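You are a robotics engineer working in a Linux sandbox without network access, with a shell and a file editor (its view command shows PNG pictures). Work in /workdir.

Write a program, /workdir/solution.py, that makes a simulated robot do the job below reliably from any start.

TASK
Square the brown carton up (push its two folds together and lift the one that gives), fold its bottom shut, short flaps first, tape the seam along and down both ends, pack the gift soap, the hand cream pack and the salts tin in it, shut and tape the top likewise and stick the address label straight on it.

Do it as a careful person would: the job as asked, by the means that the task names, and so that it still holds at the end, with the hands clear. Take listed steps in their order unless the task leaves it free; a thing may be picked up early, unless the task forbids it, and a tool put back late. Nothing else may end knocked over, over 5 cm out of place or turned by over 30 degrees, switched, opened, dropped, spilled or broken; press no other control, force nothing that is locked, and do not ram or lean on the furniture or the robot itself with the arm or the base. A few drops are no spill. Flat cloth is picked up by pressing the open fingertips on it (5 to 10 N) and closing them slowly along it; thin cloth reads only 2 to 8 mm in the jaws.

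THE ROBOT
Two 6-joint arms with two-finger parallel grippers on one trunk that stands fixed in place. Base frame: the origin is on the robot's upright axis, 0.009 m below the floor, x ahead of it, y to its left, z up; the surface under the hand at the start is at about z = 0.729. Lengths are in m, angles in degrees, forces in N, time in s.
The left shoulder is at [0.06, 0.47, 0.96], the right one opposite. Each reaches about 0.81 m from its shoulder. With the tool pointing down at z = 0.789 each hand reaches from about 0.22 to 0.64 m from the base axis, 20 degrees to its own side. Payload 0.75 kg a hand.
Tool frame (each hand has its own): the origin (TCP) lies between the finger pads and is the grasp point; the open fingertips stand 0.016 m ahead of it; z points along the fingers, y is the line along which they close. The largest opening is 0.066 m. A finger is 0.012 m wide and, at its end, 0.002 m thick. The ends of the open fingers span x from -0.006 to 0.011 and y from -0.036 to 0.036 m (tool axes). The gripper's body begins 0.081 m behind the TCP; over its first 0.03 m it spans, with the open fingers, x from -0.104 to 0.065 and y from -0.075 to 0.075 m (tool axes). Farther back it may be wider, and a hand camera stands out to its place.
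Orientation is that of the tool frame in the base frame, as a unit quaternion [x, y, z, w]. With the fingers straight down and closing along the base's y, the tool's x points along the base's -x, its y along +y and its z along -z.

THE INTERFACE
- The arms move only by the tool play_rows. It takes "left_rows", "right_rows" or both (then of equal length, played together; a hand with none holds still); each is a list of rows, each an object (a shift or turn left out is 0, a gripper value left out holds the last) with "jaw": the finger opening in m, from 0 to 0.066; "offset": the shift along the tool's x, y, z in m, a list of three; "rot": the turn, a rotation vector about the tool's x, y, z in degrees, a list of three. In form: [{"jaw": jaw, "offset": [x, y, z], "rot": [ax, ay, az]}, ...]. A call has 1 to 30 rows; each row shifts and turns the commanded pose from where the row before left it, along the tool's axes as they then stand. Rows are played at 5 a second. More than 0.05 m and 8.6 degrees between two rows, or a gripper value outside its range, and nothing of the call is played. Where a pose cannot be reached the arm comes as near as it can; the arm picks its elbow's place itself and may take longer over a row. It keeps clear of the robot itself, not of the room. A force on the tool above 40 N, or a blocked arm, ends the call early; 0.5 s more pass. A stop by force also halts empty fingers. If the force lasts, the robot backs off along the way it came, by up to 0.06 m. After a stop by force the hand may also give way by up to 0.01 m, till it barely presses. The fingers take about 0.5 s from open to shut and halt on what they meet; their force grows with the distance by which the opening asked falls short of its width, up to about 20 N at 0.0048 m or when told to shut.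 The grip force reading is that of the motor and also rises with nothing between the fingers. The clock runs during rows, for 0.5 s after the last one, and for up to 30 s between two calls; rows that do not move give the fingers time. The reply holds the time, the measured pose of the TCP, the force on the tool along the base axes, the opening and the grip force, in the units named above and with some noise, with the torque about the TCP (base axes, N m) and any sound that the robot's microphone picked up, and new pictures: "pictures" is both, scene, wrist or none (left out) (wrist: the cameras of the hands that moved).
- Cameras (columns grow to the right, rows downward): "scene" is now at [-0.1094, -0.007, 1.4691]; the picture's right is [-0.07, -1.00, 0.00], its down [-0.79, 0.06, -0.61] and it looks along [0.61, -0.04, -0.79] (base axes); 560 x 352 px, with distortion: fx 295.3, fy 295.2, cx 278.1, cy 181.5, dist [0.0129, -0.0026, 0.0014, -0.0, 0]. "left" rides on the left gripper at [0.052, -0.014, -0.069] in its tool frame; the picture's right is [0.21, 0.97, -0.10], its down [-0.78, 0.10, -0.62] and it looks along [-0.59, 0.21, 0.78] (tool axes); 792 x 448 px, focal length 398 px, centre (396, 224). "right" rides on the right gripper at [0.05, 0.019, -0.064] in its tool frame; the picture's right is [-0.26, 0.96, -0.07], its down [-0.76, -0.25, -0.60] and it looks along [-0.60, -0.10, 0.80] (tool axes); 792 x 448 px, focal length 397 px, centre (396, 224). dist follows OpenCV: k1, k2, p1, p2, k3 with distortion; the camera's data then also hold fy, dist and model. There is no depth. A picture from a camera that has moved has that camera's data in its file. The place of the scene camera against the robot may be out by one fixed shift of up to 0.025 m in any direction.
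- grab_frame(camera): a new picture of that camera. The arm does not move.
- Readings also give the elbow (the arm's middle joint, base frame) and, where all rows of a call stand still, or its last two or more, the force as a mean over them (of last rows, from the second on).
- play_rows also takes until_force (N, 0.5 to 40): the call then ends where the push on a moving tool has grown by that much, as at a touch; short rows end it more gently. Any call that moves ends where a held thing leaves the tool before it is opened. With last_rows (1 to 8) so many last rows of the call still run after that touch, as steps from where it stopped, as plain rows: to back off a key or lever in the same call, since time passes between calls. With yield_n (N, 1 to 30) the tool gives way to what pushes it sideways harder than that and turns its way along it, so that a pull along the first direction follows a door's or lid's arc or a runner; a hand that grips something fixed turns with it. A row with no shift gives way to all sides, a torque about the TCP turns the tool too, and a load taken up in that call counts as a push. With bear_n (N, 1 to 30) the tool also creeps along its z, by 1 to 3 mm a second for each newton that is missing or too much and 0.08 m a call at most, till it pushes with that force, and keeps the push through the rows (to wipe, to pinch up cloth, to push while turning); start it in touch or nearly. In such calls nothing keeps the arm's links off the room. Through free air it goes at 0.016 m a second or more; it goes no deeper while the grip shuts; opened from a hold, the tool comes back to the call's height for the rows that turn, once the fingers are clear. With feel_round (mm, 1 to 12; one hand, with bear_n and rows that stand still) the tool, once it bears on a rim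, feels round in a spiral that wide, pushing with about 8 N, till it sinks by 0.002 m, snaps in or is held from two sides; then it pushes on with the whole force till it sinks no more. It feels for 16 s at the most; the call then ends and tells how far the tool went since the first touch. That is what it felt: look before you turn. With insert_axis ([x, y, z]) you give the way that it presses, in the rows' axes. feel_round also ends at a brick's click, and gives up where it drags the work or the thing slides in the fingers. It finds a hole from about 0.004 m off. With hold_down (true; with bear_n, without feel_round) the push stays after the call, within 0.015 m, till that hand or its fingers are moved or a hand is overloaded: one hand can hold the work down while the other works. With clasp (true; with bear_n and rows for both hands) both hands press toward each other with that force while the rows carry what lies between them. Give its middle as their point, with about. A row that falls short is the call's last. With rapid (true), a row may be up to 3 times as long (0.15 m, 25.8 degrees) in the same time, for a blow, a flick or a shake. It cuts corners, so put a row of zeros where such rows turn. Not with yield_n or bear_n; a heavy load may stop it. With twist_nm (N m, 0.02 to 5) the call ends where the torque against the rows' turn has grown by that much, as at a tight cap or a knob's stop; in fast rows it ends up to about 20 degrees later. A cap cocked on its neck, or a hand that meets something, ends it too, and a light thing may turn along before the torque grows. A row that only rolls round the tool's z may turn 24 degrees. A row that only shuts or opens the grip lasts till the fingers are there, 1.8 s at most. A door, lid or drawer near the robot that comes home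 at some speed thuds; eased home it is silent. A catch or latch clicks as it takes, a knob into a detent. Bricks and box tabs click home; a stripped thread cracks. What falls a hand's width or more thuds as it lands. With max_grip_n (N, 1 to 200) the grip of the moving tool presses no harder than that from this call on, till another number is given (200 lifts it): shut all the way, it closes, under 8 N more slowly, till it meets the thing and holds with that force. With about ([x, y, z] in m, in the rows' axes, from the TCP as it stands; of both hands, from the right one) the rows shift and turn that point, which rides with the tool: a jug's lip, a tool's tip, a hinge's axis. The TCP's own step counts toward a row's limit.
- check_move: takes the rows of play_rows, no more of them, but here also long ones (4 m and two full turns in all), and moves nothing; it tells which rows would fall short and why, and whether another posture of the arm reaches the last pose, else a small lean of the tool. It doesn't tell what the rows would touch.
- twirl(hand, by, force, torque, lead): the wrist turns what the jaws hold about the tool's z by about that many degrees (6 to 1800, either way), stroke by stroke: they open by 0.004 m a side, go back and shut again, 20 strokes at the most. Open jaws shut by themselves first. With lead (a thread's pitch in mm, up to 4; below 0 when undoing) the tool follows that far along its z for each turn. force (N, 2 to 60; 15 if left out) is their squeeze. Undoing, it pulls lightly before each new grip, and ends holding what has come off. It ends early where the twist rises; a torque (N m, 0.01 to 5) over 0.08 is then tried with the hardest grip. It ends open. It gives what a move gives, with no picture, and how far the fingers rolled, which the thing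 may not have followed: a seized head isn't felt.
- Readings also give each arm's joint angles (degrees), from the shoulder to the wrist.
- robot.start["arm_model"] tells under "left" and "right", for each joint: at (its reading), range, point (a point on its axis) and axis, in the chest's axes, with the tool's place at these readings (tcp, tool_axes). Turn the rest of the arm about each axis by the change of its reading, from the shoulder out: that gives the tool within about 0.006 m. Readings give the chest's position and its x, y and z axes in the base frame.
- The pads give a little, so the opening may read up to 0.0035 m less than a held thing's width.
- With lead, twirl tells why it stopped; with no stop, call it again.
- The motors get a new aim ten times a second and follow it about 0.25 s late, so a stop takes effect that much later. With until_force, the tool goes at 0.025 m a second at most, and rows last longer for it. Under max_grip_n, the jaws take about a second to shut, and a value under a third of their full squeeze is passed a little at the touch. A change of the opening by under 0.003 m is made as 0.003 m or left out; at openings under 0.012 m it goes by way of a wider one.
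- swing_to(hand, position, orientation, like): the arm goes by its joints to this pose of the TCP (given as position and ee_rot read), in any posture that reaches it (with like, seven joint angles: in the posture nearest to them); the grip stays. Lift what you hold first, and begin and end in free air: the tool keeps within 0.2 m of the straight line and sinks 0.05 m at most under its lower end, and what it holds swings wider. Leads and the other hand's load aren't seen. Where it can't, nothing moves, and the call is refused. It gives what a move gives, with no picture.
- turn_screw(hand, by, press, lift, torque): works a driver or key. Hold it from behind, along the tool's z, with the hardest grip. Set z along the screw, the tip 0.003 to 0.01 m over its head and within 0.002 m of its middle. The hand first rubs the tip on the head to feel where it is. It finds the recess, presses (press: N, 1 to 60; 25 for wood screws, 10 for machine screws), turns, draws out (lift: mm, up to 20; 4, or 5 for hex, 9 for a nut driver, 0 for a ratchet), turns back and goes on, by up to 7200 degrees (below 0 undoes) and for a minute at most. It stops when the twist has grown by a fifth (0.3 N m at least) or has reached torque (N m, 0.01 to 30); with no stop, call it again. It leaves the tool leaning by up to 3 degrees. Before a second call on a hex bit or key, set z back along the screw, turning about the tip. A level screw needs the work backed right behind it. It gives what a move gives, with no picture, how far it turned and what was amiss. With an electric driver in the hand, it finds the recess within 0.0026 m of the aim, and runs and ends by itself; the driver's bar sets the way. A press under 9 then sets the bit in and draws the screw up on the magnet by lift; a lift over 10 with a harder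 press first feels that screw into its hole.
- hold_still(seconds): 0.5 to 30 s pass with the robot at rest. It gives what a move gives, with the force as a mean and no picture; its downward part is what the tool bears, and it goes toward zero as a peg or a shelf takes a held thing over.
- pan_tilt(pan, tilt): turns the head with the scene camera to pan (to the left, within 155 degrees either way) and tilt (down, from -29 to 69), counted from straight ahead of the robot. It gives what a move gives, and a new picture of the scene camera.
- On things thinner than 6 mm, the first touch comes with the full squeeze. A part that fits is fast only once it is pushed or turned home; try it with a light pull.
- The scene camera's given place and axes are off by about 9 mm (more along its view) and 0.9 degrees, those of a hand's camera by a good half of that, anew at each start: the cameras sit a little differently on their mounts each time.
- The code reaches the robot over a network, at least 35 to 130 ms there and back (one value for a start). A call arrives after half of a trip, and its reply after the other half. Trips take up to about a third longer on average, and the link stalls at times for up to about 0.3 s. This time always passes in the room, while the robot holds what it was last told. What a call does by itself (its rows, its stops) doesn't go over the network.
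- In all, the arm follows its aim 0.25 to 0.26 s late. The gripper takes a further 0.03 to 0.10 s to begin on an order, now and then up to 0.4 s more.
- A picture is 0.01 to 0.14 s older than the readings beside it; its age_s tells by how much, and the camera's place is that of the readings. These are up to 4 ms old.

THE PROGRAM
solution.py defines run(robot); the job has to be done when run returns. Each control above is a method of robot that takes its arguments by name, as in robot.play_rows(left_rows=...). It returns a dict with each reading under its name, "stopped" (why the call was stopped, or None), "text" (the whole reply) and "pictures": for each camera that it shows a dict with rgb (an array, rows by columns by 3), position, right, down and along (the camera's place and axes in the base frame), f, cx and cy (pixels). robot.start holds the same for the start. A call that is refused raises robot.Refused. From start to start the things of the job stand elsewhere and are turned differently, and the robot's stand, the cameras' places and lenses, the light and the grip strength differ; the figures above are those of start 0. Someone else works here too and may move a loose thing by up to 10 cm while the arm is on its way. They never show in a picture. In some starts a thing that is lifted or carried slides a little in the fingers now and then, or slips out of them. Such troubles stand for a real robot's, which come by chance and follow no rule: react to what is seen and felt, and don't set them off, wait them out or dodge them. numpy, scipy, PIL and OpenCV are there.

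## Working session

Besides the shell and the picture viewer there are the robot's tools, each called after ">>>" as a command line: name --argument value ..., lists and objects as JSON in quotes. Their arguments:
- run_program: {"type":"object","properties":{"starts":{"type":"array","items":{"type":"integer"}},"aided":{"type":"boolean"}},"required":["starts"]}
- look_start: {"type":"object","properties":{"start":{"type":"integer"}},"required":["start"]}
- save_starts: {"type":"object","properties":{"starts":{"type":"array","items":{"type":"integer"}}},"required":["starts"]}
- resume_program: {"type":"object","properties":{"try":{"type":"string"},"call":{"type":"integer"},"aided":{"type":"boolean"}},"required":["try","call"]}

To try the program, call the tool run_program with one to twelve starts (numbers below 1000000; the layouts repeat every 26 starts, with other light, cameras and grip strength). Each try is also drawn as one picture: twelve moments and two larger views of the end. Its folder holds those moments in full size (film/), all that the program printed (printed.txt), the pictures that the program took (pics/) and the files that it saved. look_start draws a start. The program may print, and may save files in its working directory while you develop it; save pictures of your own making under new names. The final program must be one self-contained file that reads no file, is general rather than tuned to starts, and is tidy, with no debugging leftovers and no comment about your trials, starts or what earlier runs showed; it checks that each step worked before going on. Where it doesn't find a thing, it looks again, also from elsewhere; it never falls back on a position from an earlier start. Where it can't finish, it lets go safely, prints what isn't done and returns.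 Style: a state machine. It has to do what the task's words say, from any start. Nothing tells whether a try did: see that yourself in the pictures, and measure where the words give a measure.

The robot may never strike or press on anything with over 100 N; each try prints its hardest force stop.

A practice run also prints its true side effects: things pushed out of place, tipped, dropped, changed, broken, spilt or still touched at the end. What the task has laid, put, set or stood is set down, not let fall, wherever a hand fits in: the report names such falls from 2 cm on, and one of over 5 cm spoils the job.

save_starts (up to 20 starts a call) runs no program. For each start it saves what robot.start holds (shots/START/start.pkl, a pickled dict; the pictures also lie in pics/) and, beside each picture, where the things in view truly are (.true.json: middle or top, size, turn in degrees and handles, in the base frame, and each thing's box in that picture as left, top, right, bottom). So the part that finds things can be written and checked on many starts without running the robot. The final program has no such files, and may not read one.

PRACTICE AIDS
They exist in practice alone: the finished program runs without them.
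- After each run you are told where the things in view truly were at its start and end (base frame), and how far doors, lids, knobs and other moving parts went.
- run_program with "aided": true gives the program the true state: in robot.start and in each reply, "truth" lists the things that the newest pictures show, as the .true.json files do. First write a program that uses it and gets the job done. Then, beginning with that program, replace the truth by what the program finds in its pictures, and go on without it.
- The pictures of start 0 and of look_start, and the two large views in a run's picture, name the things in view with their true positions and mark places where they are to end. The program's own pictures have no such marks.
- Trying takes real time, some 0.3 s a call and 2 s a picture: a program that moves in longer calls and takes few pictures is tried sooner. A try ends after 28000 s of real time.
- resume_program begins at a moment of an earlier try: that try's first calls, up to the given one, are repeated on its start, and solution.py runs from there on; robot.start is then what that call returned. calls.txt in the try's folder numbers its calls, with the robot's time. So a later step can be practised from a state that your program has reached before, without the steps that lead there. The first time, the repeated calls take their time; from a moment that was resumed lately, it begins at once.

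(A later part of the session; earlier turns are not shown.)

```bash
cd /workdir && sed -n 1,420p src/60_job.py
```

```text
# ---------------------------------------------------------------- the job

BEST_REACHED = vec(0.39, -0.02, 0)
PIVOT_POSTURE = vec(50, 0, 140, 0, -30, 0)
GOODS_GRIP = 8.0
DESCENT = -0.012 * EZ
SHORT_FLAP_YAW, TAPING_YAW = -60.0, -22.0
WALL_GRASP = pose((0, -SHORT / 2 - CARD / 2, 0.047), tool_axes(-EZ, EY))
GUN_GRASP, GUN_WAY_OUT = pose((-0.036, -0.018, -0.006), tool_axes(lean(EX, 40), -EY)), vec(-0.012, 0, 0.066)
LABEL_PINCH, LABEL_PLACE = vec(-0.047, -0.02, 0), vec(0.01, -0.03, 0)
LEVEL_POSTURE = vec(0, 20, 130, -30, -75, 90)
GUN_WEIGHT, GUN_HOVER, GUN_BESIDE, TAPE_END = 3.5, 0.23 * EZ, (0, -0.2, 0.06), 0.041
OUTER, INNER = 1, -1
# The fingertip's way over a flap: how far inward of its hinge and above it, and how hard it pushes.
FOLDING_PATH = ((-0.002, 0.058, 2), (0.014, 0.056, 5), (0.028, 0.05, 5.5), (0.04, 0.038, 5), (0.046, 0.02, 4), (0.054, 0.002, 4))
# For each of the goods: where the hand lets it go in the carton, which way the fingers slant and how much.
BERTHS = {TIN: (-0.064, -0.036, -129, 35), SOAP: (0.049, -0.016, -61, 25), CREAM: (-0.012, -0.016, -61, 25)}
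STEPS = ("squaring the carton up", "shutting and taping its bottom", "packing the goods", "shutting and taping the top",
         "sticking the label on", "putting the tape gun back")
MOST_TROUBLES, MOST_VISITS, MOST_STRIPS = 16, 24, 3
AFTER_TROUBLE = {"tape": "take_gun", "take_good": "check_goods", "put_good": "check_goods", "lay_label": "press_label",
                 **dict.fromkeys(("square_up", "stand_up", "fold_short_flaps", "fold_long_flaps", "hold_shut", "turn_over"), "review")}


def rest_pose(hand):
    return pose((0.3, 0.55 * SIDE[hand], 1.05), tool_axes(-EZ, EY))


def fingertip(hand, which):
    """The tip of an open hand's finger that is farther from (OUTER) or nearer to (INNER) the other hand."""
    return TIP + which * SIDE[hand] * OPEN / 2 * EY


def facing(hand, inward, slant):
    return tool_axes(lean(inward, slant), -SIDE[hand] * inward)


def out_of_tube(grasp):
    """The way back from a pinch of the lying tube's upper wall; the hand tips up to clear the trunk."""
    return [grasp @ pose(-back * EZ, turn(EX, -tilt)) for tilt, back in ((8, -0.002), (19, 0.025), (27, 0.06), (30, 0.11))]


def at_flap(hand, hinge, inward, up, along=0.0, slant=28.0):
    """The inner fingertip at a place in the frame of a flap's hinge, with the hand leaning away from the carton."""
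    T = hinge @ placed(vec(inward, along, up), facing(hand, EX, slant), fingertip(hand, INNER))
    return within_reach(hand, T, fingertip(hand, INNER))


def on_top(top, x, y, z, way, slant):
    """Both fingertips over a place on the carton's top, the fingers slanting the given way."""
    return top @ placed(vec(x, y, z), tool_axes(lean(level(way), slant), level(way + 90)), TIP + 0.006 * EX)


def handy(gun, grasp):
    """The gun's place, turned and shifted so that the wrist keeps off its stop and the hand off the trunk."""
    bearing = heading((gun @ grasp)[:3, 3] - shoulder("right"))
    gun = pose(gun[:3, 3], turn(EZ, min(0.0, bearing - 15 - heading(gun[:, 0]))) @ gun[:3, :3])
    return shifted(gun, max(0.0, 0.022 - trunk_gap(gun @ grasp)) * EX)


def gun_shift(gun, other):
    """How far an end of the gun goes between two places."""
    return np.linalg.norm(apply(gun, [HANDLE, ROLLER]) - apply(other, [HANDLE, ROLLER]), axis=1).max()


class Job:
    """The state machine: each state is a method that does one step, checks it and names the next state."""

    def __init__(self, robot):
        self.arms = Arms(robot)
        self.eyes = Eyes(self.arms)
        self.table, self.fold_height = 0.725, 0.0035
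        self.carton = self.tray = self.board = self.gun = self.gun_home = self.label_way = None
        self.gun_in_hand, self.roller_miss = inverse(GUN_GRASP), np.zeros(3)
        self.maybe = []  # how else the carton may stand, while it is being moved
        self.flaps_held, self.strips = False, 0  # strips: how often the upper end has been taped
        self.goods, self.packed, self.taken_from = {}, [], None
        self.visits, self.troubles, self.steps_done = collections.Counter(), 0, 0
        self.misses = collections.Counter()  # how often in a row each state has not found a thing
        self.state = "calibrate"

    def work(self):
        while self.state and self.troubles < MOST_TROUBLES and self.visits[self.state] < MOST_VISITS:
            enter(self)  #D
            state = self.state
            self.visits[state] += 1
            try:
                self.state = getattr(self, state)()
                self.misses[state] = 0
            except (Trouble, ValueError, cv2.error) as trouble:
                print(f"{state}: {trouble}")
                DEV.trouble()  #D
                self.troubles += 1
                self.misses[state] += isinstance(trouble, Unseen)
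                self.state = self.recover()
        if self.state:
            self.give_up()

    def has_gun(self):
        return self.arms["right"].holds(0.015)

    def has_good(self):
        return self.arms["left"].holds(0.022)

    # ------------------------------------------------------------ trouble

    def recover(self):
        """Takes the hands off the work, except one that keeps the flaps down, and names the state to go on with."""
        arms, state = self.arms, self.state
        arms.wait(1.5)
        gun, good = self.has_gun(), self.has_good()
        for hand, keep in (("right", gun or state == "bring_label"), ("left", good))[:1 if self.flaps_held else 2]:
            with contextlib.suppress(Trouble):
                if not keep:
                    arms.grip(hand, min(OPEN, arms[hand].opening + 0.015), rows=2, max_grip_n=200)
                T = arms[hand].aim
                rise = max(0.05, self.table + (0.36 if keep and state == "tape" else 0.23) - T[2, 3])
                arms.move({hand: [within_reach(hand, shifted(T, up * EZ)) for up in np.linspace(0.02, rise, 5)]}, speed=0.08, push={hand: NO_PUSH})
            with contextlib.suppress(Trouble):
                arms.swing(hand, shifted(arms[hand].aim, 0.01 * EZ), arms[hand].aim_joints)
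        return "return_gun" if gun else "put_good" if good else AFTER_TROUBLE.get(state, state)

    def review(self):
        """Sees how the carton has come to rest."""
        self.stand_back()
        carton = self.see_carton("left", "right")
        if not carton.upright:
            return "stand_up" if carton.angle > 78 else "square_up" if carton.angle > 12 else "make_room"
        if carton.flaps[LOWER, LEFT] > 45 and self.next_good():
            return "take_good"
        carton = self.see_carton("left", "right", flaps=(LEFT, RIGHT, FAR, NEAR))
        if carton.shut:
            carton.flaps[UPPER] = 90
            return "check_tape"
        return "fold_long_flaps" if carton.flaps[UPPER, [FAR, NEAR]].min() > 68 else "fold_short_flaps"

    def give_up(self):
        """Sets down what the hands hold, takes them off the work and says what is left."""
        with contextlib.suppress(Trouble):
            if self.has_gun():
                self.return_gun()
            if self.has_good():
                self.arms.glide({"left": within_reach("left", shifted(self.taken_from, 0.09 * EZ))})
                self.arms.move({"left": self.taken_from}, speed=0.04)
        self.state, self.flaps_held = None, False
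        self.recover()
        print("Not done:", ", ".join(STEPS[self.steps_done:]))

    # ------------------------------------------------------------ looking

    def look(self, *cameras):
        return [self.eyes.look(camera) for camera in cameras]

    def look_down(self, spots):
        """Brings the hands' cameras over places on the table, from elsewhere after each miss."""
        aside = (0.06, 0.13, 0.0)[self.misses[self.state] % 3]
        goals = {hand: self.watching(hand, vec(*spot[:2], self.table), 0.0, aside, 0.4) for hand, spot in spots.items()}
        self.arms.glide(goals, jaws=dict.fromkeys(goals, OPEN))

    def see_carton(self, *hands, flaps=()):
        """Seeks the carton where it is expected, then ever more widely, and measures the named upper flaps."""
        views = self.look(*hands, "scene")
        likely = [carton.resting_on(self.table) for carton in [self.carton] + self.maybe]
        for reach, yaws, enough in ((0, [0], 0.58), (0.11, (-12, 0, 12), 0.49), (0.11, range(-60, 61, 12), 0.45)):
            fits = [find_carton(views, like, around(like.place, reach, yaws)) for like in likely]
            carton, support = max(fits, key=lambda fit: fit[1])
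            if support >= enough:
                break
        else:
            raise Unseen("the carton is not as it should be")
        for side in flaps:
            carton.flaps[UPPER, side] = find_fold(views, carton, side)
        self.carton, self.maybe = carton, []
        DEV.carton(support)  #D
        return carton

    def confirm_carton(self):
        """A last look before the hands touch it."""
        before = self.carton
        if np.linalg.norm(self.see_carton("left", "right").middle - before.middle) > 0.008:
            raise Trouble("the carton has been moved")
        self.carton = before

    def see_good(self, views, name):
        """Seeks one of the goods beside the carton: on its usual face, else on the others."""
        good, best = None, 0.0
        for k, size in enumerate(usual_sizes(name)):
            if best < 0.7:
                found, support = find_good(views, name, size, vec(0.45, 0.36, self.table + 0.004), (0.54, 0.64), k > 0)
                if support > best + 0.05:
                    good, best = found, support
        if best < 0.35:
            raise Unseen(f"the {name} is not to be seen")
        self.goods[name] = good
        DEV.found(name, good.place, best, good.size)  #D

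    def see_gun(self):
        views = self.look("right", "scene")
        fit = locate(views, gun_shape, [] if self.gun is None else [self.gun], (0.006, 0.006, 0.001, 2))
        if fit[2] < 0.7:
            fit = max(fit, find_gun(views, self.table), key=lambda found: found[2])
        if fit[2] < 0.55:
            raise Unseen("the tape gun is not to be seen")
        self.gun = fit[0]
        DEV.found("red tape gun", fit[0], fit[2])  #D

    def see_held_gun(self):
        views = self.look("right", "scene")
        for view in views:
            view.hidden[:] = 0
        held, support = find_held_gun(views, self.arms["right"].pose, self.gun_in_hand)
        DEV.keep["held"] = held, support  #D
        if support < 0.47:
            raise Trouble("the tape gun is not in the hand as it should be")
        return held

    def see_board(self):
        views, spread = self.look("right", "scene"), (0.012, 0.012, 0.001, 3)
        place, _, support = locate(views, board_shape, [self.board.place], spread)
        if support < 0.65:
            place, _, support = locate(views, board_shape, around(self.board.place, 0.11, (-10, 0, 10), 0.035), spread)
        if support < 0.45:
            raise Unseen("the tape board is not to be seen")
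        self.board.place = place
        DEV.found("tape board", place, support)  #D

    # ------------------------------------------------------------ moves that several states use

    def watching(self, hand, target, origin=0.25, distance=0.35, height=0.38):
        """A pose beside and above a point, from which the hand's camera sees it beyond the gap between the fingers."""
        toward = unit((target - vec(origin, 0.47 * SIDE[hand], 0)) * (1, 1, 0))
        camera = self.eyes.on_tool[hand][:3, 3]
        for farther, roll in itertools.product((0, 0.05, 0.1, -0.05, -0.1), sorted(range(-90, 91, 15), key=abs)):
            p = vec(*(target - (distance + farther) * toward)[:2], self.table + height)
            axes = tool_axes(target - p, np.cross(EZ, toward)) @ tool_axes(TIP - 0.028 * EX - camera, EY).T
            T = placed(p, turn(target - p, roll) @ axes, camera)
            if postures(hand, T, 25):
                return T
        return rest_pose(hand)

    def stand_back(self, *hands):
        """Brings the hands to where their cameras see the carton, from another side after each miss."""
        origin = (0.25, 0.45, 0.6)[self.misses[self.state] % 3]
        goals = {hand: self.watching(hand, self.carton.middle, origin) for hand in hands or SIDE}
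        self.arms.glide(goals, pace=6.0, jaws=dict.fromkeys(goals, OPEN))

    def work_place(self, best=BEST_REACHED, elbow_room=0.233):
        """Where the standing carton, and the hands beside it, have room between the tray and the tape board."""
        outline = np.mgrid[-1:1:9j, -1:1:9j, 0:0:1j].reshape(3, -1).T * (LONG / 2, SHORT / 2, 0)
        outline = np.vstack([outline @ turn(EZ, -yaw) for yaw in (SHORT_FLAP_YAW, TAPING_YAW)])
        across = level(TAPING_YAW + 90)

        def merit(p):
            room = min(self.board.gap(p + outline) - 0.005, self.tray.gap(p + outline) - 0.005, self.tray.gap(p + 0.17 * across) - 0.01,
                       np.linalg.norm((p - 0.185 * across - apply(self.gun, ROLL))[:2]) - ROLL_RADIUS - 0.02,
                       *[good.gap(p + elbow_room * across) - 0.025 for name, good in self.goods.items() if name not in self.packed])
            return min(room, 0.02) - 0.2 * np.linalg.norm(p - best)

        return max((best + vec(x, y, 0) for x in np.linspace(-0.02, 0.02, 5) for y in np.linspace(-0.03, 0.08, 23)), key=merit)

    def calibrate(self):
        """Photographs the table from many postures to calibrate arms and cameras, and finds the flat carton."""
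        for hand in SIDE:
            self.arms.swing(hand, rest_pose(hand))
        self.arms.call("pan_tilt", pan=0, tilt=50)
        scene, views = self.eyes.look("scene"), []
        for hand in SIDE:
            for q in SURVEY_POSTURES + vec(3, 0, 0, 0, 0, 8) * (self.visits["calibrate"] - 1):
                self.arms.swing(hand, forward(hand, q), like=q)
                self.arms.wait(0.5)
                views.append(self.eyes.look(hand))
            self.arms.swing(hand, rest_pose(hand))
        points = self.eyes.calibrate(views, scene, self.table)
        ahead = np.argsort(np.linalg.norm(points - (0.43, 0, self.table), axis=1))[:400]
        self.table = np.median(points[ahead, 2]) - 0.011
        carton = find_flat_carton([scene] + views[::3], self.table)[0]
        carton, support = find_carton(views, carton, [carton.place])
        if support < 0.5:
            raise Unseen("the flat carton is not to be seen")
        DEV.log("table", fmt(self.table - carton.middle[2] + 0.0065, 1, 1e3), "%.2f" % support)  #D
        self.carton, self.table = carton, carton.middle[2] - 0.0065
        DEV.gauge()  #D
        return "survey"

    def survey(self):
        """Finds the goods, their tray, the tape gun and its board."""
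        self.look_down({"left": (0.42, 0.38), "right": (0.43, -0.34)})
        views = self.look("left", "scene")
        for name in BERTHS:
            self.see_good(views, name)
        amid = np.median([good.middle for good in self.goods.values()], 0)
        place, size, support = find_tray(views, vec(*amid[:2], self.table + 0.006))
        if support < 0.6:
            raise Unseen("the tray is not to be seen")
        self.tray = Block(place, (*(size + 0.007), TRAY_SIZE[2]))
        DEV.found("order tray", place, support)  #D
        self.see_gun()
        self.board = Block(self.gun @ inverse(GUN_ON_BOARD), BOARD_SIZE)
        self.see_board()
        return "make_room"

    # ------------------------------------------------------------ squaring the carton up

    def make_room(self):
        """Slides the flat carton till it lies straight and near, and a finger fits beside each fold."""
        arms = self.arms
        self.stand_back()
        carton = self.see_carton("left", "right")
        yaw = heading(carton.place[:, 0])
        straight = turn(EZ, np.clip(yaw, 88, 91) - yaw)
        along, half = straight @ carton.place[:3, 0], straight @ (carton.corners()[0] - carton.middle)
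        edge = np.outer(np.linspace(-1, 1, 11), (TALL / 2 + FLAP) * np.cross(along, EZ))

        def merit(middle):
            left, right = middle + half, middle - half
            room = min(self.tray.gap(left) - 0.02, self.tray.gap(left + edge), self.board.gap(right) - 0.008, self.board.gap(right + edge) + 0.005,
                       np.linalg.norm((right - 0.015 * along - apply(self.gun, ROLL))[:2]) - ROLL_RADIUS - 0.03,
                       *[good.gap(left + 0.02 * along) - 0.028 for good in self.goods.values()])
            stretch = max(0.0, abs(middle[0] - 0.43) - 0.01)
            return min(room, 0.009) - 0.08 * np.linalg.norm(middle - carton.middle) - 0.4 * stretch

        goal = max((carton.middle + vec(x, y, 0) for x in np.linspace(-0.1, 0.1, 21) for y in np.linspace(-0.06, 0.06, 25)), key=merit)
        DEV.log("shift", fmt(goal - carton.middle, 0, 1e3), "%.0f" % yaw)  #D
        lies_well = merit(goal) < merit(carton.middle) + 0.004 and 85 < yaw < 96
        if lies_well or self.visits["make_room"] > 3 + 3 * self.visits["square_up"]:
            return "square_up"
        tips = {hand: vec(*carton.middle[:2], self.table + 0.011) + SIDE[hand] * 0.115 * level(yaw) for hand in SIDE}
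        down = {hand: placed(tips[hand], facing(hand, -SIDE[hand] * level(yaw), 8), TIP) for hand in SIDE}
        slid = {hand: placed(goal, straight, carton.middle) @ down[hand] for hand in SIDE}
        arms.glide({hand: within_reach(hand, shifted(down[hand], 0.08 * EZ)) for hand in SIDE}, jaws=dict.fromkeys(SIDE, 0.0))
        arms.move({hand: within_reach(hand, down[hand], reach=0.59) for hand in SIDE}, speed=0.06)
        arms.press(dict.fromkeys(SIDE, -4 * EZ))
        arms.move(slid, speed=0.02, turning=8, point=TIP, push={hand: 1.5 * unit((slid[hand] - down[hand])[:3, 3] + 1e-6) - 4 * EZ for hand in SIDE})
        DEV.st("slid"); DEV.state("")  #D
        arms.press(dict.fromkeys(SIDE, -3 * EZ))
        arms.move({hand: within_reach(hand, shifted(slid[hand], 0.08 * EZ)) for hand in SIDE}, push=dict.fromkeys(SIDE, NO_PUSH))
        carton.place = placed(goal, straight, carton.middle) @ carton.place
        return "make_room"

    def square_up(self):
        """Pushes the two folds together, lifts the right one and bends the creases past square so that they stay."""
        arms = self.arms
        self.stand_back()
        carton = self.see_carton("left", "right")
        corner, along, start = carton.corners()[0], level(heading(carton.place[:, 0])), max(2.0, carton.angle)
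        travel, effort = np.clip(corner[1] - LONG / 2 + 0.2, 0.07, 0.14), min(1.4, 0.8 + 0.2 * self.visits["square_up"])
        slide = lambda angle: travel * (max(0.0, cos(angle)) - cos(start)) * along
        left_fold = lambda angle: vec(*corner[:2], self.table) + slide(angle)

        def left(angle, out=0.0, up=0.0025):
            roll, slant = np.interp(angle, (8, 17), (0, 90)), np.interp(angle, (40, 90), (0, 43))
            at_fold = facing("left", -along, np.interp(angle, (17, 40), (16, 2)))
            axes = turn(np.cross(EZ, along), slant) @ turn(EZ, roll) @ at_fold
            p = left_fold(angle) + out * along + (up + 0.035 * sin(slant) ** 2) * EZ
            return placed(p, axes, fingertip("left", OUTER) + 0.013 * EX)

        def right(angle, out=0.0, up=self.fold_height):
            slant, tip = np.interp(angle, (60, 95, 100), (14, 5, -8)), fingertip("right", OUTER)
            height = SHORT * sin(angle) + up + OPEN * max(0.0, sin(-slant))
            p = left_fold(angle) - (LONG + SHORT * cos(angle) + out) * along + height * EZ
            return within_reach("right", placed(p, facing("right", along, slant), tip), tip, 0.59)

        def span():
            return math.dist(*[apply(arms[hand].pose, fingertip(hand, OUTER)) for hand in SIDE])

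        def bend(angle, force, **options):
            self.maybe = [carton.sheared(rest, corner + slide(angle)) for rest in (2, 12, 25, 40, 60, 85)]
            push = {"left": -force * along, "right": force * along - np.interp(angle, (60, 95, 100), (0, 3, 6)) * EZ}
            arms.move({"left": left(angle), "right": right(angle)}, push=push, point=fingertip("left", OUTER), **options)
            DEV.st("a%d" % angle); DEV.lines[-1] += " span %.0f" % (1e3 * span())  #D

        arms.glide({"left": left(start, 0.006, 0.08), "right": right(start, 0.006, 0.09)})
        arms.move({"left": left(start, 0.006, 0.035), "right": right(start, 0.006, 0.035)})
        self.confirm_carton()
        arms.move({"left": left(start, 0.006), "right": right(start, 0.006)}, speed=0.05)
        arms.settle(dict.fromkeys(SIDE, DESCENT), 0.002)
        arms.move({"left": left(start, 0.001), "right": right(start, 0.001)}, speed=0.01)
        arms.settle({hand: -0.007 * SIDE[hand] * along for hand in SIDE}, vec(0.003, 0.002, 0.0006))
        bend(start, 8 if start < 30 else 3, least=8)
        for angle, force in ((8, 16), (17, 15), (26, 13), (36, 10), (46, 7.5), (60, 5), (75, 3), (95, 2), (100, 1.5)):
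            if angle > start:
                bend(angle, force * effort, speed=0.04, least=10 if angle < 10 else 1)
                excess = span() - np.linalg.norm(LONG * EX + SHORT * level(angle)) - 0.008
                if abs(excess) > 0.018:
                    bend(start, 8 if excess > 0 else 0, speed=0.04)
                    self.fold_height += math.copysign(0.001, excess)
                    raise Trouble("the carton does not open between the fingers")
        arms.press({"left": NO_PUSH, "right": along - 6 * EZ})
        arms.move({"left": [left(100, 0.02, 0.06), left(70, 0.16, 0.2)]})
        DEV.st("alone")  #D
        arms.move({"right": [right(angle) for angle in (108, 117, 126, 135)]}, speed=0.04)
        DEV.st("over"); DEV.state("", ["right"])  #D
        arms.wait(12)
        arms.move({"right": [right(120, 0, 0.01), right(105, 0, 0.025), right(95, 0, 0.1)]}, speed=0.05, push={"right": NO_PUSH})
        self.carton = carton.sheared(92, corner + slide(92) - 0.012 * along)
        return "review"

    def stand_up(self):
        """Pinches the upper wall and stands the open tube on its end."""
        arms, carton, self.steps_done = self.arms, self.carton, 1
        roof = pose(carton.corners()[1:3].mean(0), carton.place[:3, :3])
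        grasp = roof @ pose((0, CARD / 2, -0.047), tool_axes(EZ, -EY))
        lying = grasp @ inverse(WALL_GRASP)
        standing = pose(self.work_place() + (self.table + FLAP + TALL / 2 + 0.001) * EZ, turn(EZ, SHORT_FLAP_YAW))
        arc = [shifted(between(lying, standing, t), (0.05 - 0.03 * t + 0.05 * sin(180 * t)) * EZ) for t in np.linspace(0, 1, 9)]
        way_in, way_up = out_of_tube(grasp)[::-1], [within_reach("right", K @ WALL_GRASP, reach=0.59) for K in arc]
        arms.glide({"right": shifted(way_in[0], 0.08 * EZ)}, jaws={"right": 0.05})
        self.confirm_carton()
        self.maybe = [Carton(standing, 92)]
        try:
            arms.move({"right": way_in}, speed=0.06)
            arms.play({"right": [grasp] * 5}, jaws={"right": 0.0})
            DEV.st("pinch"); DEV.state("", ["right"])  #D
            if not arms["right"].holds(0.0005):
                raise Trouble("the fingers have missed the wall")
            arms.move({"right": way_up}, speed=0.08, turning=30, push={"right": EZ})
        except Trouble:
            # In the air the tube would hang on the opened fingers, so it is laid back first.
            if arms["right"].holds(0.0005):
                reached = np.argmin([np.linalg.norm(T - arms["right"].aim) for T in way_up])
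```

```bash
cd /workdir && cat src/20_arms.py src/40_things.py
```

```text
# ---------------------------------------------------------------- the arms

SIDE = {"left": 1.0, "right": -1.0}
OTHER = {"left": "right", "right": "left"}
UPPER_ARM, UPPER_BEND, FOREARM, HAND = math.hypot(0.3, 0.06), math.atan2(0.06, 0.3), 0.3, 0.2
JOINT_RANGE = np.array([[-175, 175], [-104, 70], [2, 178], [-175, 175], [-105, 126], [-175, 175]], float)
JOINT_DRAG = vec(0.12, 0.55, 0.35, 0.15, 0.26, 0.22)  # degrees by which friction holds a joint back
JOINT_GIVE = vec(0.75, 0.2, 0.25, 1.5, 0.7, 5.0)  # degrees that a joint gives for each N m
USUAL_POSTURE = vec(0, 0, 90, 0, 120, 0)
TIP = vec(0, 0, 0.016)
OPEN = 0.066
NO_PUSH = np.zeros(3)
FINGER = np.vstack([box((-0.007, 0.012), (0, 0.003), [0.017]), box((-0.03, 0.036), [0], [-0.068]), box((-0.014, 0.034), [0.04], [-0.068])])
GRIPPER = [box((-0.022, 0.022), (-0.076, 0.076), (-0.068, -0.098)), box((-0.11, 0.02), (-0.024, 0.024), (-0.096, -0.13)),
           box((0.02, 0.072), (-0.04, 0.04), (-0.06, -0.11))]
LINK_END = np.vstack([box(*[(-0.025, 0.025)] * 3), 0.043 * np.eye(3), -0.043 * np.eye(3)])


def shoulder(hand):
    return vec(0.06, 0.47 * SIDE[hand], 0.9602)


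def linkage(hand, q):
    """Tool pose, joint axes and a point on each axis, for six joint angles."""
    s = -SIDE[hand]
    waist = turn(EZ, s * q[0])
    fore = waist @ turn(EY, q[1] + q[2])
    rolled = fore @ turn(EZ, s * q[3])
    R = rolled @ turn(EY, q[4]) @ turn(EZ, s * q[5])
    elbow = shoulder(hand) + waist @ turn(EY, q[1]) @ vec(0.06, 0, 0.3)
    wrist = elbow + FOREARM * fore[:, 2]
    axes = np.array([s * EZ, waist[:, 1], waist[:, 1], s * fore[:, 2], rolled[:, 1], s * R[:, 2]])
    return pose(wrist + HAND * R[:, 2], R), axes, np.array([shoulder(hand)] * 2 + [elbow] + [wrist] * 3)


def forward(hand, q):
    return linkage(hand, q)[0]


def postures(hand, T, margin=0.0):
    """The sets of joint angles (elbow up) that reach a tool pose."""
    s = -SIDE[hand]
    w = T[:3, 3] - HAND * T[:3, 2] - shoulder(hand)
    d = np.linalg.norm(w)
    if not 0.1 < d < UPPER_ARM + FOREARM - 0.003:
        return []
    slant = math.atan2(math.hypot(w[0], w[1]), w[2])
    upper = slant - math.acos((UPPER_ARM ** 2 + d * d - FOREARM ** 2) / (2 * UPPER_ARM * d))
    fore = slant + math.acos((FOREARM ** 2 + d * d - UPPER_ARM ** 2) / (2 * FOREARM * d))
    arm = [s * heading(w), math.degrees(upper - UPPER_BEND), math.degrees(fore - upper + UPPER_BEND)]
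    M = (turn(EZ, heading(w)) @ turn(EY, math.degrees(fore))).T @ T[:3, :3]
    bend = math.degrees(math.acos(np.clip(M[2, 2], -1, 1)))
    a, b = heading(M[:, 2]), heading((-M[2, 0], M[2, 1]))
    both = vec(*arm, s * a, bend, s * b), vec(*arm, s * wrap(a + 180), -bend, s * wrap(b + 180))
    return [q for q in both if joint_margin(q) > margin]


def joint_margin(q):
    return min((q - JOINT_RANGE[:, 0]).min(), (JOINT_RANGE[:, 1] - q).min())


def trunk_gap(T):
    """How far the gripper's body is from the plate that the arms stand on."""
    return (apply(T, np.vstack(GRIPPER))[:, ::2] - (0.18, 0.835)).max(1).min()


def within_reach(hand, T, point=TIP, reach=0.58):
    """The pose, leant about a point of the tool toward the shoulder as far as the arm needs it."""
    p = apply(T, point)
    for _ in range(90):
        wrist = T[:3, 3] - HAND * T[:3, 2]
        if np.linalg.norm(wrist - shoulder(hand)) < reach:
            break
        T = placed(p, turn(np.cross(wrist - p, shoulder(hand) - p), 1) @ T[:3, :3], point)
    return T


def joint_sag(hand, q, push):
    """How far each joint gives under the arm's weight and the tool's push (force and torque)."""
    T, axes, points = linkage(hand, q)
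    masses = (0.7, points[2], 2), (1.5, points[3], 3), (1.0, points[3] + 0.1 * T[:3, 2], 6), (-1.0, points[3], 3)
    weight = sum(m * np.cross(axes, p - points)[:, 2] * (np.arange(6) < n) for m, p, n in masses)
    torque = np.cross(axes, T[:3, 3] - points) @ push[:3] + axes @ push[3:]
    return -weight * vec(0, 1.36, 0.9, 5, 2.5, 0) - JOINT_GIVE * torque


class Arm:
    """What is known of one arm: its readings, its aim and the command that leads it there."""

    def __init__(self, hand, reading):
        self.hand = hand
        self.zero = np.zeros(6)  # true joint angles less the readings
        self.base = np.eye(4)  # how the whole arm leans about its shoulder
        self.drag, self.push, self.trim = np.zeros((3, 6))
        self.read(reading)
        self.jaw = self.opening
        self.restart()

    def read(self, reply):
        hand = self.hand
        self.read_joints = np.delete(np.array(reply[hand + "_joint angles"], float), 2)  # the third of seven is fixed
        self.read_pose = pose(reply[hand + "_position"], Rotation.from_quat(reply[hand + "_ee_rot"]).as_matrix())
        self.opening = reply[hand + "_opening"]

    def restart(self):
        """Takes the place where the arm stands for its aim."""
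        self.aim, self.aim_joints = self.pose, self.joints
        self.drag, self.push = np.zeros((2, 6))
        self.halted()

    def halted(self):
        """After a stop, the robot's own command is the one that just carries the arm where it stands."""
        self.command = forward(self.hand, self.read_joints - joint_sag(self.hand, self.joints, np.zeros(6)))

    @property
    def joints(self):
        return self.read_joints + self.zero

    @property
    def pose(self):
        return self.misreading(self.read_joints) @ self.read_pose

    def holds(self, width):
        return self.jaw == 0 and self.opening > width

    def reach(self, q):
        return self.base @ forward(self.hand, q)

    def posture(self, T, like):
        options = postures(self.hand, inverse(self.base) @ T)
        if not options:
            raise Trouble(f"the {self.hand} arm cannot reach {np.round(T[:3, 3], 3)}")
        return min(options, key=lambda q: np.abs(q - like).sum())

    def misreading(self, read_joints):
        """Takes the tool, and all that rides on it, from where it is read to where it is."""
        return self.reach(read_joints + self.zero) @ inverse(forward(self.hand, read_joints))

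    def parts(self):
        """The fingers, the gripper's body and the links, each as the corners of a convex body."""
        T = self.pose
        parts = [(FINGER + self.opening / 2 * EY) * (1, side, 1) for side in (-1, 1)] + GRIPPER
        joints = [apply(T, -0.1 * EZ), *apply(self.base, linkage(self.hand, self.joints)[2][[3, 2, 1]])]
        return [apply(T, part) for part in parts] + [np.vstack([a + LINK_END, b + LINK_END]) for a, b in zip(joints, joints[1:])]

    def lead(self, q):
        """The joint angles to command so that the joints come to rest at q."""
        self.drag = np.clip(self.drag + 4 * (q - self.aim_joints), -JOINT_DRAG, JOINT_DRAG)
        self.aim, self.aim_joints = self.reach(q), q
        return q - self.zero + self.drag + self.trim - joint_sag(self.hand, q, self.push)

    def plan(self, path):
        """The joint angles from the present aim on through the poses."""
        plan = [self.aim_joints]
        for T in path:
            plan.append(self.posture(T, plan[-1]))
        return np.array(plan)

    def haste(self, plan):
        """Each step of a plan as a share of the longest that is played in one row."""
        tools = Rotation.from_matrix([forward(self.hand, q)[:3, :3] for q in plan])
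        return np.maximum(np.abs(np.diff(plan, axis=0)).max(1) / 14, np.degrees((tools[:-1].inv() * tools[1:]).magnitude()) / 7.1)

    def row(self, q, push):
        self.push = push
        step = inverse(self.command) @ forward(self.hand, self.lead(q))
        step = between(np.eye(4), step, 1 / max(1, np.linalg.norm(step[:3, 3]) / 0.049, np.linalg.norm(rotvec(step[:3, :3])) / 8.5))
        self.command = self.command @ step
        return {"offset": step[:3, 3].tolist(), "rot": rotvec(step[:3, :3]).tolist()}


class Arms(dict):
    """Both arms, moved to absolute tool poses. Arguments for the hands are dicts by hand."""

    def __init__(self, robot):
        super().__init__({hand: Arm(hand, robot.start) for hand in SIDE})
        self.robot = robot
        self.heard = ""

    def call(self, control, **arguments):
        try:
            reply = getattr(self.robot, control)(**arguments)
        except self.robot.Refused as refusal:
            raise Trouble(str(refusal)) from refusal
        for hand, arm in self.items():
            if hand + "_position" in reply:
                arm.read(reply)
        self.heard += str(reply.get("heard") or "")
        return reply

    def wait(self, seconds):
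        self.call("hold_still", seconds=seconds)

    def swing(self, hand, T, like=USUAL_POSTURE):
        """A move through free air, after which the command is known afresh."""
        arm = copy.copy(self[hand])
        arm.trim = np.zeros(6)
        q = arm.lead(arm.posture(T, like))
        arm.command = forward(hand, q)
        arm.read(self.call("swing_to", hand=hand, position=arm.command[:3, 3].tolist(), like=np.insert(q, 2, 0).tolist(),
                           orientation=Rotation.from_matrix(arm.command[:3, :3]).as_quat().tolist()))
        self[hand] = arm

    def play(self, paths, jaws=None, push=None, **options):
        """Plays one pose a row, or slower where a joint would race, while each tool's push goes to its new value."""
        count = max(map(len, paths.values()))
        plans = {hand: self[hand].plan(list(path) + [path[-1]] * (count - len(path))) for hand, path in paths.items()}
        parts = 1 + np.max([self[hand].haste(plan) for hand, plan in plans.items()], axis=0).astype(int)
        moments = np.concatenate([k + np.arange(1, n + 1) / n for k, n in enumerate(parts)])
        steps = {}
        for hand, plan in plans.items():
            start, goal = self[hand].push, np.r_[(push or {}).get(hand, self[hand].push), NO_PUSH][:6]
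            steps[hand] = [(vec(*[np.interp(t, range(count + 1), q) for q in plan.T]), start + (goal - start) * t / count) for t in moments]
        for first in range(0, len(moments), 30):
            rows = {hand + "_rows": [self[hand].row(*step) for step in steps[hand][first:first + 30]] for hand in paths}
            for hand, width in (jaws or {}).items():
                if width != self[hand].jaw:
                    rows[hand + "_rows"][0]["jaw"] = self[hand].jaw = float(width)
            reply = self.call("play_rows", **rows, **options)
            stop = reply["stopped"] or next((key for key in reply if "out of reach" in key), None)
            if stop:
                for hand in SIDE:
                    if hand in paths:
                        self[hand].restart()
                    elif reply["stopped"]:
                        self[hand].halted()
                raise Trouble(stop)

    def move(self, goals, speed=0.12, turning=35.0, point=(0, 0, 0), least=1, **options):
        """Goes straight to a pose, or through a list of poses in step with the other hand."""
        goals = {hand: [g] if isinstance(g, np.ndarray) else list(g) for hand, g in goals.items()}
        at = {hand: self[hand].aim for hand in goals}
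        paths = {hand: [] for hand in goals}
        for k in range(max(map(len, goals.values()))):
            to = {hand: g[min(k, len(g) - 1)] for hand, g in goals.items()}
            steps = [inverse(at[hand]) @ to[hand] for hand in goals]
            seconds = max(max(np.linalg.norm(s[:3, 3]) / speed, np.linalg.norm(rotvec(s[:3, :3])) / turning) for s in steps)
            count = max(least, math.ceil(5 * seconds - 1e-6))
            for hand in goals:
                paths[hand] += [between(at[hand], to[hand], (i + 1) / count, point) for i in range(count)]
            at = to
        self.play(paths, **options)

    def glide(self, goals, like=None, pace=5.0, **options):
        """Goes to a pose by the joints, in the posture nearest to like.

        It swings through a straight wrist, where rows may stray."""
        ends = {hand: self[hand].posture(T, (like or {}).get(hand, USUAL_POSTURE)) for hand, T in goals.items()}
        for hand, end in ends.items():
            self[hand].trim = np.zeros(6)
            if np.abs(np.linspace(self[hand].aim_joints[4], end[4])).min() < 12:
                with contextlib.suppress(Trouble):
                    self.swing(hand, goals[hand], end)
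        count = max(math.ceil(np.linalg.norm(q - self[hand].aim_joints) / pace) for hand, q in ends.items()) + 1
        self.play({hand: [self[hand].reach(q) for q in np.linspace(self[hand].aim_joints, end, count + 1)[1:]]
                   for hand, end in ends.items()}, **options)
        for hand, end in ends.items():
            if np.abs(self[hand].joints - end).max() > 1.8:
                DEV.log("RESYNC", hand, fmt(self[hand].joints - end, 1))  #D
                self.swing(hand, goals[hand], end)

    def press(self, push, rows=4):
        """Changes the push of the tools where they are."""
        self.play({hand: [self[hand].aim] * rows for hand in push}, push=push)

    def grip(self, hand, width, rows=1, **options):
        self[hand].jaw = width
        self.call("play_rows", **{hand + "_rows": [{"jaw": float(width)}] * rows}, **options)
        return self[hand].opening

    def settle(self, ways, tolerance=0.0015):
        """Comes to the aims along the same short ways again, trimming the commands till the tools arrive there."""
        for _ in range(6):
            off = [self[hand] for hand in ways if (np.abs(self[hand].pose - self[hand].aim)[:3, 3] > tolerance).any()]
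            DEV.state("settle", [arm.hand for arm in off])  #D
            if not off:
                break
            for arm in off:
                arm.trim = arm.trim + 0.8 * (arm.aim_joints - arm.joints)
            self.move({arm.hand: [shifted(arm.aim, -ways[arm.hand]), arm.aim] for arm in off}, least=3)
        DEV.state("settled", ways)  #D


# ---------------------------------------------------------------- the things

LONG, SHORT, TALL, FLAP, CARD, SLOT = 0.22, 0.15, 0.101, 0.0755, 0.0035, 0.003
FAR, LEFT, NEAR, RIGHT = range(4)
LOWER, UPPER = range(2)
SOAP, CREAM, TIN = "gift soap", "hand cream pack", "salts tin"
USUAL_SIZE = {SOAP: (0.084, 0.052, 0.032), CREAM: (0.1, 0.036, 0.034), TIN: (0.052, 0.052, 0.045)}
HUE = {SOAP: (278, 55), CREAM: (52, 22), TIN: (175, 55), "gun": (0, 28)}
BOARD_SIZE, TRAY_SIZE, LABEL_SIZE = vec(0.33, 0.27, 0.008), vec(0.16, 0.26, 0.012), vec(0.114, 0.076, 0.0005)
GUN_ON_BOARD, LABEL_ON_BOARD = pose((-0.002, 0.075, 0.033)), pose((0.0055, -0.07, 0.079))
# In the tape gun's frame, x points to its nose and y toward the roll.
ROLLER, ROLLER_RADIUS = vec(0.141, -0.050, 0), 0.0123
ROLL, ROLL_RADIUS = vec(0.036, 0.009, 0), 0.0543
HANDLE, HANDLE_SIZE, HANDLE_ROUNDING = vec(-0.0875, -0.018, 0), vec(0.129, 0.0216, 0.032), 0.0048


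class Block:
    """A thing that stands level, as the box round it."""

    def __init__(self, place, size, lying=False):
        self.place, self.size, self.lying = place, vec(*size), lying

    @property
    def middle(self):
        return self.place[:3, 3]

    def gap(self, points):
        """How far the nearest of the points is from it, seen from above; below zero within it."""
        beyond = np.abs(apply(inverse(self.place), np.atleast_2d(points)))[:, :2] - self.size[:2] / 2
        return (np.linalg.norm(np.maximum(beyond, 0), axis=1) + np.minimum(beyond.max(1), 0)).min()


class Carton:
    """The carton's walls and flaps. Its x runs along the long walls and its z along the tube."""

    def __init__(self, place, angle, flaps=np.zeros((2, 4))):
        self.place, self.angle = place, angle
        self.flaps = np.array(flaps, float)  # how far each is folded in, by end and side

    @property
    def middle(self):
        return self.place[:3, 3]

    @property
    def upright(self):
        return self.place[2, 2] > 0.5

    @property
    def shut(self):
        return self.flaps[UPPER, [LEFT, RIGHT]].min() > 65

    def sheared(self, angle, corner):
        """The carton at another angle, with its first crease at a given place."""
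        other = Carton(self.place, angle, self.flaps)
        return Carton(shifted(self.place, corner - other.corners()[0]), angle, self.flaps)

    def resting_on(self, height):
        return Carton(shifted(self.place, (height - corners_of(self.shape())[:, 2].min()) * EZ), self.angle, self.flaps)

    def corners(self):
        """The creases between the walls, half way along the tube; side k runs from corner k to the next."""
        across = SHORT / 2 * level(180 - self.angle)
        return apply(self.place, [a * LONG / 2 * EX + b * across for a, b in ((1, -1), (1, 1), (-1, 1), (-1, -1))])

    def hinge(self, side, end=UPPER):
        """The frame of a flap's hinge: x inward, z out of the tube."""
        a, b = self.corners()[[side, (side + 1) % 4]]
        inward, out = unit(np.cross(self.place[:3, 2], b - a)), self.place[:3, 2] * (2 * end - 1)
        height = TALL / 2 - CARD * (side in (NEAR, FAR))
        return pose((a + b) / 2 + height * out, np.column_stack([inward, np.cross(out, inward), out]))

    def top(self):
        """The frame of the shut upper face."""
        return self.place @ pose((0, 0, TALL / 2 + CARD / 2))

    def shape(self):
        parts = []
        for side in range(4):
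            half = (SHORT, LONG)[side % 2] / 2
            hinges = [self.hinge(side, end) for end in (LOWER, UPPER)]
            parts.append(slab(hinges[UPPER], (-CARD, 0), (-half, half), (-np.linalg.norm((hinges[UPPER] - hinges[LOWER])[:3, 3]), 0)))
            parts += [slab(hinge @ pose(R=turn(EY, fold)), (-CARD, 0), (SLOT - half, half - SLOT), (0, FLAP)) for hinge, fold in zip(hinges, self.flaps[:, side])]
        return parts
```

```bash
cd /workdir && sed -n 420,640p src/60_job.py
```

```text
                reached = np.argmin([np.linalg.norm(T - arms["right"].aim) for T in way_up])
                arms.move({"right": [*way_up[reached::-1], grasp]}, speed=0.05, turning=30, push={"right": NO_PUSH})
            arms.grip("right", 0.05, rows=2)
            arms.move({"right": out_of_tube(arms["right"].aim)}, speed=0.06)
            raise
        arms.move({"right": standing @ WALL_GRASP}, speed=0.03, push={"right": NO_PUSH})
        self.carton = self.maybe.pop()
        self.leave_wall()
        return "fold_short_flaps"

    def leave_wall(self):
        self.arms.grip("right", 0.04, rows=2)
        self.arms.move({"right": within_reach("right", shifted(self.arms["right"].aim, 0.13 * EZ))}, speed=0.08, jaws={"right": OPEN})

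    def set_carton(self, yaw):
        """Looks at the open carton, and moves it by its right wall if it stands awry."""
        arms = self.arms
        for _ in range(3):
            self.stand_back()
            carton = self.see_carton("left", "right")
            goal = pose(self.work_place() + carton.middle[2] * EZ, turn(EZ, yaw))
            if np.linalg.norm(goal[:3, 3] - carton.middle) < 0.02 and abs(wrap(heading(carton.place[:, 0]) - yaw)) < 6:
                return carton
            grasp = shifted(carton.place @ WALL_GRASP, SHORT / 2 * cos(carton.angle) * carton.place[:3, 0])
            arms.glide({"right": within_reach("right", shifted(grasp, 0.13 * EZ))})
            arms.move({"right": grasp}, speed=0.07)
            arms.grip("right", 0.0, rows=2)
            end, self.maybe = goal @ inverse(carton.place) @ grasp, [Carton(goal, carton.angle, carton.flaps)]
            arms.move({"right": [shifted(grasp, 0.004 * EZ), shifted(end, 0.004 * EZ), end]}, speed=0.05, turning=20)
            self.carton, self.maybe = self.maybe[0], [carton]
            self.leave_wall()
        raise Trouble("the carton does not stay where it is put")

    # ------------------------------------------------------------ folding an end shut

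    def fold(self, hand, hinge, along):
        """Pushes a flap over while the other hand backs the carton up."""
        other, inward = OTHER[hand], hinge[:3, 0]
        for r, up, force in FOLDING_PATH:
            ahead, down = force * unit((up, r))
            self.arms.move({hand: at_flap(hand, hinge, r, up, along), other: self.arms[other].aim}, speed=0.03,
                           push={hand: ahead * inward - down * EZ, other: self.arms[other].push[2] * EZ - ahead * inward})
        DEV.st("folded"); DEV.state("")  #D

    def fold_short_flaps(self):
        """Folds both short flaps in, and on past level for a while, so that they spring back to about level."""
        arms = self.arms
        carton = self.set_carton(SHORT_FLAP_YAW)
        near, far = carton.hinge(NEAR), carton.hinge(FAR)
        left, right = lambda *place: at_flap("left", near, *place), lambda *place: at_flap("right", far, *place)
        arms.glide({"left": left(-0.025, 0.1), "right": right(-0.025, 0.1)})
        self.confirm_carton()
        arms.move({"left": left(-0.015, 0.058), "right": [right(-0.02, 0.05), right(-0.014, -0.012), right(-0.006, -0.012)]}, speed=0.06)
        self.fold("left", near, 0.0)
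        arms.move({"right": [right(-0.02, -0.005), right(-0.015, 0.058)]}, speed=0.08)
        self.fold("right", far, 0.0)
        deep = (0.05, -0.02), (0.045, -0.035), (0.04, -0.046), (0.033, -0.055)
        arms.move({"left": [left(*place) for place in deep[:2 if self.packed else 4]],
                   "right": [right(*place) for place in deep[:3 if self.packed else 4]]}, speed=0.04)
        DEV.st("over")  #D
        arms.wait(14)
        out = (0.05, -0.02), (0.04, 0.05), (0.02, 0.14)
        arms.move({"left": [left(*place) for place in out], "right": [right(*place) for place in out]}, speed=0.08, push=dict.fromkeys(SIDE, NO_PUSH))
        carton.flaps[UPPER, [FAR, NEAR]] = 85
        self.stand_back()
        folds = self.see_carton("left", "right", flaps=(FAR, NEAR)).flaps[UPPER, [FAR, NEAR]]
        return "fold_long_flaps" if folds.min() > 68 else "fold_short_flaps"

    def fold_long_flaps(self):
        """Folds the left long flap in, then the right one.

        For the first, the right hand straddles the second: it backs the wall and keeps the near short flap down."""
        arms = self.arms
        carton = self.set_carton(TAPING_YAW)
        left, right = carton.hinge(LEFT), carton.hinge(RIGHT)

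        def straddle(out, up):
            T = placed(vec(-CARD - out, 0.048, up), facing("right", EX, 3), TIP - 0.02 * EY)
            return within_reach("right", right @ T)

        arms.glide({"left": at_flap("left", left, -0.025, 0.1, -0.035), "right": straddle(0.015, 0.1)}, jaws={"right": 0.04})
        self.confirm_carton()
        arms.move({"left": at_flap("left", left, -0.015, 0.058, -0.035), "right": [straddle(0.015, 0.04), straddle(0.01, -0.01), straddle(0, -0.01)]}, speed=0.06)
        DEV.st("ready")  #D
        self.fold("left", left, -0.035)
        arms.move({"right": [straddle(0.012, 0.0), straddle(0.015, 0.1)]}, speed=0.08)
        arms.move({"right": [at_flap("right", right, -0.025, 0.1), at_flap("right", right, -0.015, 0.058)]}, speed=0.08, jaws={"right": OPEN})
        self.fold("right", right, 0.0)
        return "hold_shut"

    def astride(self, y, z):
        return on_top(self.carton.top(), -0.077, y, z, -52, 37)

    def hold_flaps(self):
        self.arms.move({"left": [self.astride(*place) for place in ((0.02, 0.04), (0.008, 0.02), (0, 0))]}, speed=0.04)
        self.arms.press({"left": -10 * EZ})
        self.flaps_held = True
        DEV.st("left on"); DEV.state("")  #D

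    def hold_shut(self):
        """The left hand takes both long flaps over, so that the right one is free for the tape gun."""
        arms = self.arms
        arms.move({"left": [at_flap("left", self.carton.hinge(LEFT), *place, -0.035) for place in ((0.04, 0.04), (0.01, 0.08))]}, speed=0.08, push={"left": NO_PUSH})
        arms.move({"left": self.astride(0.035, 0.07)}, jaws={"left": 0.055})
        self.hold_flaps()
        arms.move({"right": [at_flap("right", self.carton.hinge(RIGHT), *place) for place in ((0.04, 0.04), (-0.03, 0.1))]}, speed=0.08, push={"right": NO_PUSH})
        self.carton.flaps[UPPER] = 90
        return "take_gun"

    # ------------------------------------------------------------ taping

    def gun_load(self, tool, force=NO_PUSH):
        """The push that carries the gun and presses its roller on with a force."""
        lever = lambda point: apply(tool @ self.gun_in_hand, point) - tool[:3, 3]
        return np.r_[GUN_WEIGHT * EZ + force, np.cross(lever((0.01, 0, 0)), GUN_WEIGHT * EZ) + np.cross(lever(ROLLER), force)]

    def gun_at(self, roller, tilt):
        """The tool pose with the gun's roller at a place in the frame of the carton's top, nose down and tilted."""
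        nose = lean(EX, tilt)
        axes = np.column_stack([nose, np.cross(-EY, nose), -EY])
        return self.carton.top() @ placed(vec(*roller), axes, ROLLER) @ inverse(self.gun_in_hand)

    def grip_gun(self, grasp, way_in, opening):
        """Comes to a grasp of the handle by poses in the gun's frame. Tells whether the gun stayed in its place."""
        arms, seen = self.arms, self.gun
        arms.glide({"right": seen @ shifted(grasp, GUN_HOVER)})
        for k, T in enumerate([*way_in, grasp]):
            self.see_gun()
            if np.linalg.norm(apply(self.gun, HANDLE) - apply(seen, HANDLE)) > 0.008:
                arms.move({"right": [seen @ back for back in [*way_in[:k][::-1], shifted(grasp, GUN_HOVER)]]})
                return False
            arms.move({"right": self.gun @ T}, speed=0.07, jaws={"right": opening})
        DEV.state("", ["right"])  #D
        if self.gun_home is None:
            self.gun_home = self.gun
        if abs(arms.grip("right", 0.0, rows=3) - HANDLE_SIZE[1]) > 0.004:
            raise Trouble("the fingers have missed the gun's handle")
        return True

    def slide_gun(self, goal):
        """Shifts the gun on its board, with the hand upright."""
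        arms, grasp = self.arms, pose((-0.055, -0.018, 0), tool_axes(-EZ, EY))
        if self.grip_gun(grasp, [shifted(grasp, 0.05 * EZ)], 0.055):
            end = goal @ grasp
            arms.move({"right": [shifted(arms["right"].aim, 0.004 * EZ), shifted(end, 0.004 * EZ), end]}, speed=0.02)
            arms.grip("right", 0.055, rows=2)
            arms.move({"right": shifted(end, 0.14 * EZ)}, speed=0.08)
            self.gun = goal

    def roll(self, x, z, tilt, force=NO_PUSH, tolerance=1.0, speed=0.03):
        """Takes the roller to a place on the seam's line. Wrist and grip give, so the aim is corrected by sight."""
        arms, top, goal, force = self.arms, self.carton.top(), vec(x, 0, z), vec(*force) * (1 + 0.1 * self.strips)
        error = lambda held: (apply(inverse(top) @ arms["right"].pose @ held, ROLLER) - goal) * (np.abs(force) < 2.5)
        for _ in range(5):
            T = self.gun_at(goal - self.roller_miss, tilt)
            arms.move({"right": T}, speed=speed, least=3, point=apply(self.gun_in_hand, ROLLER),
                      push={"right": self.gun_load(T, top[:3, :3] @ force)})
            held = self.see_held_gun()
            DEV.gun("%.0f,%.0f,%d f%s miss %s" % (x * 1e3, z * 1e3, tilt, fmt(force[::2]), fmt(self.roller_miss, 0, 1e3)))  #D
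            self.roller_miss = np.clip(self.roller_miss + 0.7 * error(held if force.any() else self.gun_in_hand), -0.03, 0.03)
            if not force.any():
                self.gun_in_hand = held
            if np.linalg.norm(error(held) * (1, 0.5, 1)) < tolerance:
                break

    def take_gun(self):
        """Lifts the tape gun by its handle and sees how it sits in the fingers."""
        arms = self.arms
        if self.misses["take_gun"]:
            self.look_down({"right": self.board.middle})
            self.see_gun()
        self.stand_back("right")
        self.see_carton("left", "right")
        place = handy(self.gun, GUN_GRASP)
        if gun_shift(self.gun, place) > 0.014:
            self.slide_gun(place)
            return "take_gun"
        if not self.grip_gun(GUN_GRASP, [shifted(GUN_GRASP, share * GUN_WAY_OUT) for share in (1, 0.5)], 0.052):
            return "take_gun"
        grasp, self.gun_in_hand = self.gun @ GUN_GRASP, inverse(GUN_GRASP)
        arms.move({"right": shifted(grasp, 0.03 * EZ)}, speed=0.03, push={"right": self.gun_load(grasp)})
        arms.move({"right": shifted(grasp, GUN_HOVER)}, speed=0.08)
        self.gun_in_hand = self.see_held_gun()
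        DEV.gun("up")  #D
        if (inverse(self.gun_in_hand) - GUN_GRASP)[2, 3] > 0.012:
            raise Trouble("the tape gun has slid to the fingertips")
        return "tape"

    def tape(self):
        """Rolls the tape up the far wall, along the seam and down the near wall, and cuts it."""
        arms, top, at, roll = self.arms, self.carton.top(), self.gun_at, self.roll
        wall = LONG / 2 + CARD + ROLLER_RADIUS
        self.roller_miss = np.zeros(3)
        arms.press({"left": -10 * EZ})
        arms.glide({"right": at(GUN_BESIDE, 15)}, push={"right": self.gun_load(at(GUN_BESIDE, 15))})
        self.gun_in_hand = self.see_held_gun()
        arms.move({"right": [at(p, 8) for p in ((0.07, -0.12, 0.045), (wall + 0.02, -0.02, 0.04), (wall + 0.018, 0, -0.014))]}, speed=0.08)
        # Rub the tape's end on the far wall till it is heard to pay out; roll it down, then up to the edge.
        roll(wall + 0.01, -0.02, 8)
        roll(wall + 0.006, -0.026, 8, tolerance=0.004)
        arms.heard = ""
        roll(wall, -0.026, 8, (-4, 0, 0), speed=0.007)
        for force, z in zip((6, 6.5, 7, 7.5, 8), itertools.cycle((-0.03, -0.02))):
            roll(wall, z, 8, (-force, 0, 0))
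            if "rip" in arms.heard:
                break
        roll(wall, -TAPE_END, 8, (-force, 0, 0), tolerance=0.004)
        for z in (-0.028, -0.018, -0.008):
            roll(wall, z, 8, (-force, 0, 2))
        # Along the seam; half way, the left hand steps off it onto the left flap.
        roll(wall + 0.004, 0.02, 8)
        roll(0.102, 0.02, 8, tolerance=0.005)
        for x in (0.102, 0.075, 0.035, -0.005):
            roll(x, ROLLER_RADIUS, 7, (-0.5, 0, -7))
        arms.move({"left": shifted(arms["left"].aim, 0.02 * EZ)}, speed=0.04, push={"left": NO_PUSH})
        arms.move({"left": [on_top(top, -0.075, 0.05, 0.02, -65, 45), on_top(top, -0.03, 0.06, 0.02, -90, 50)]})
        arms.move({"left": on_top(top, -0.03, 0.06, 0, -90, 50)}, speed=0.04)
        arms.press({"left": -14 * EZ})
        DEV.st("aside"); DEV.snap("left", "aside")  #D
        self.roller_miss[2] = 0.0
        for x, tilt in ((-0.035, 25), (-0.06, 45), (-0.085, 52), (-0.102, 57)):
```

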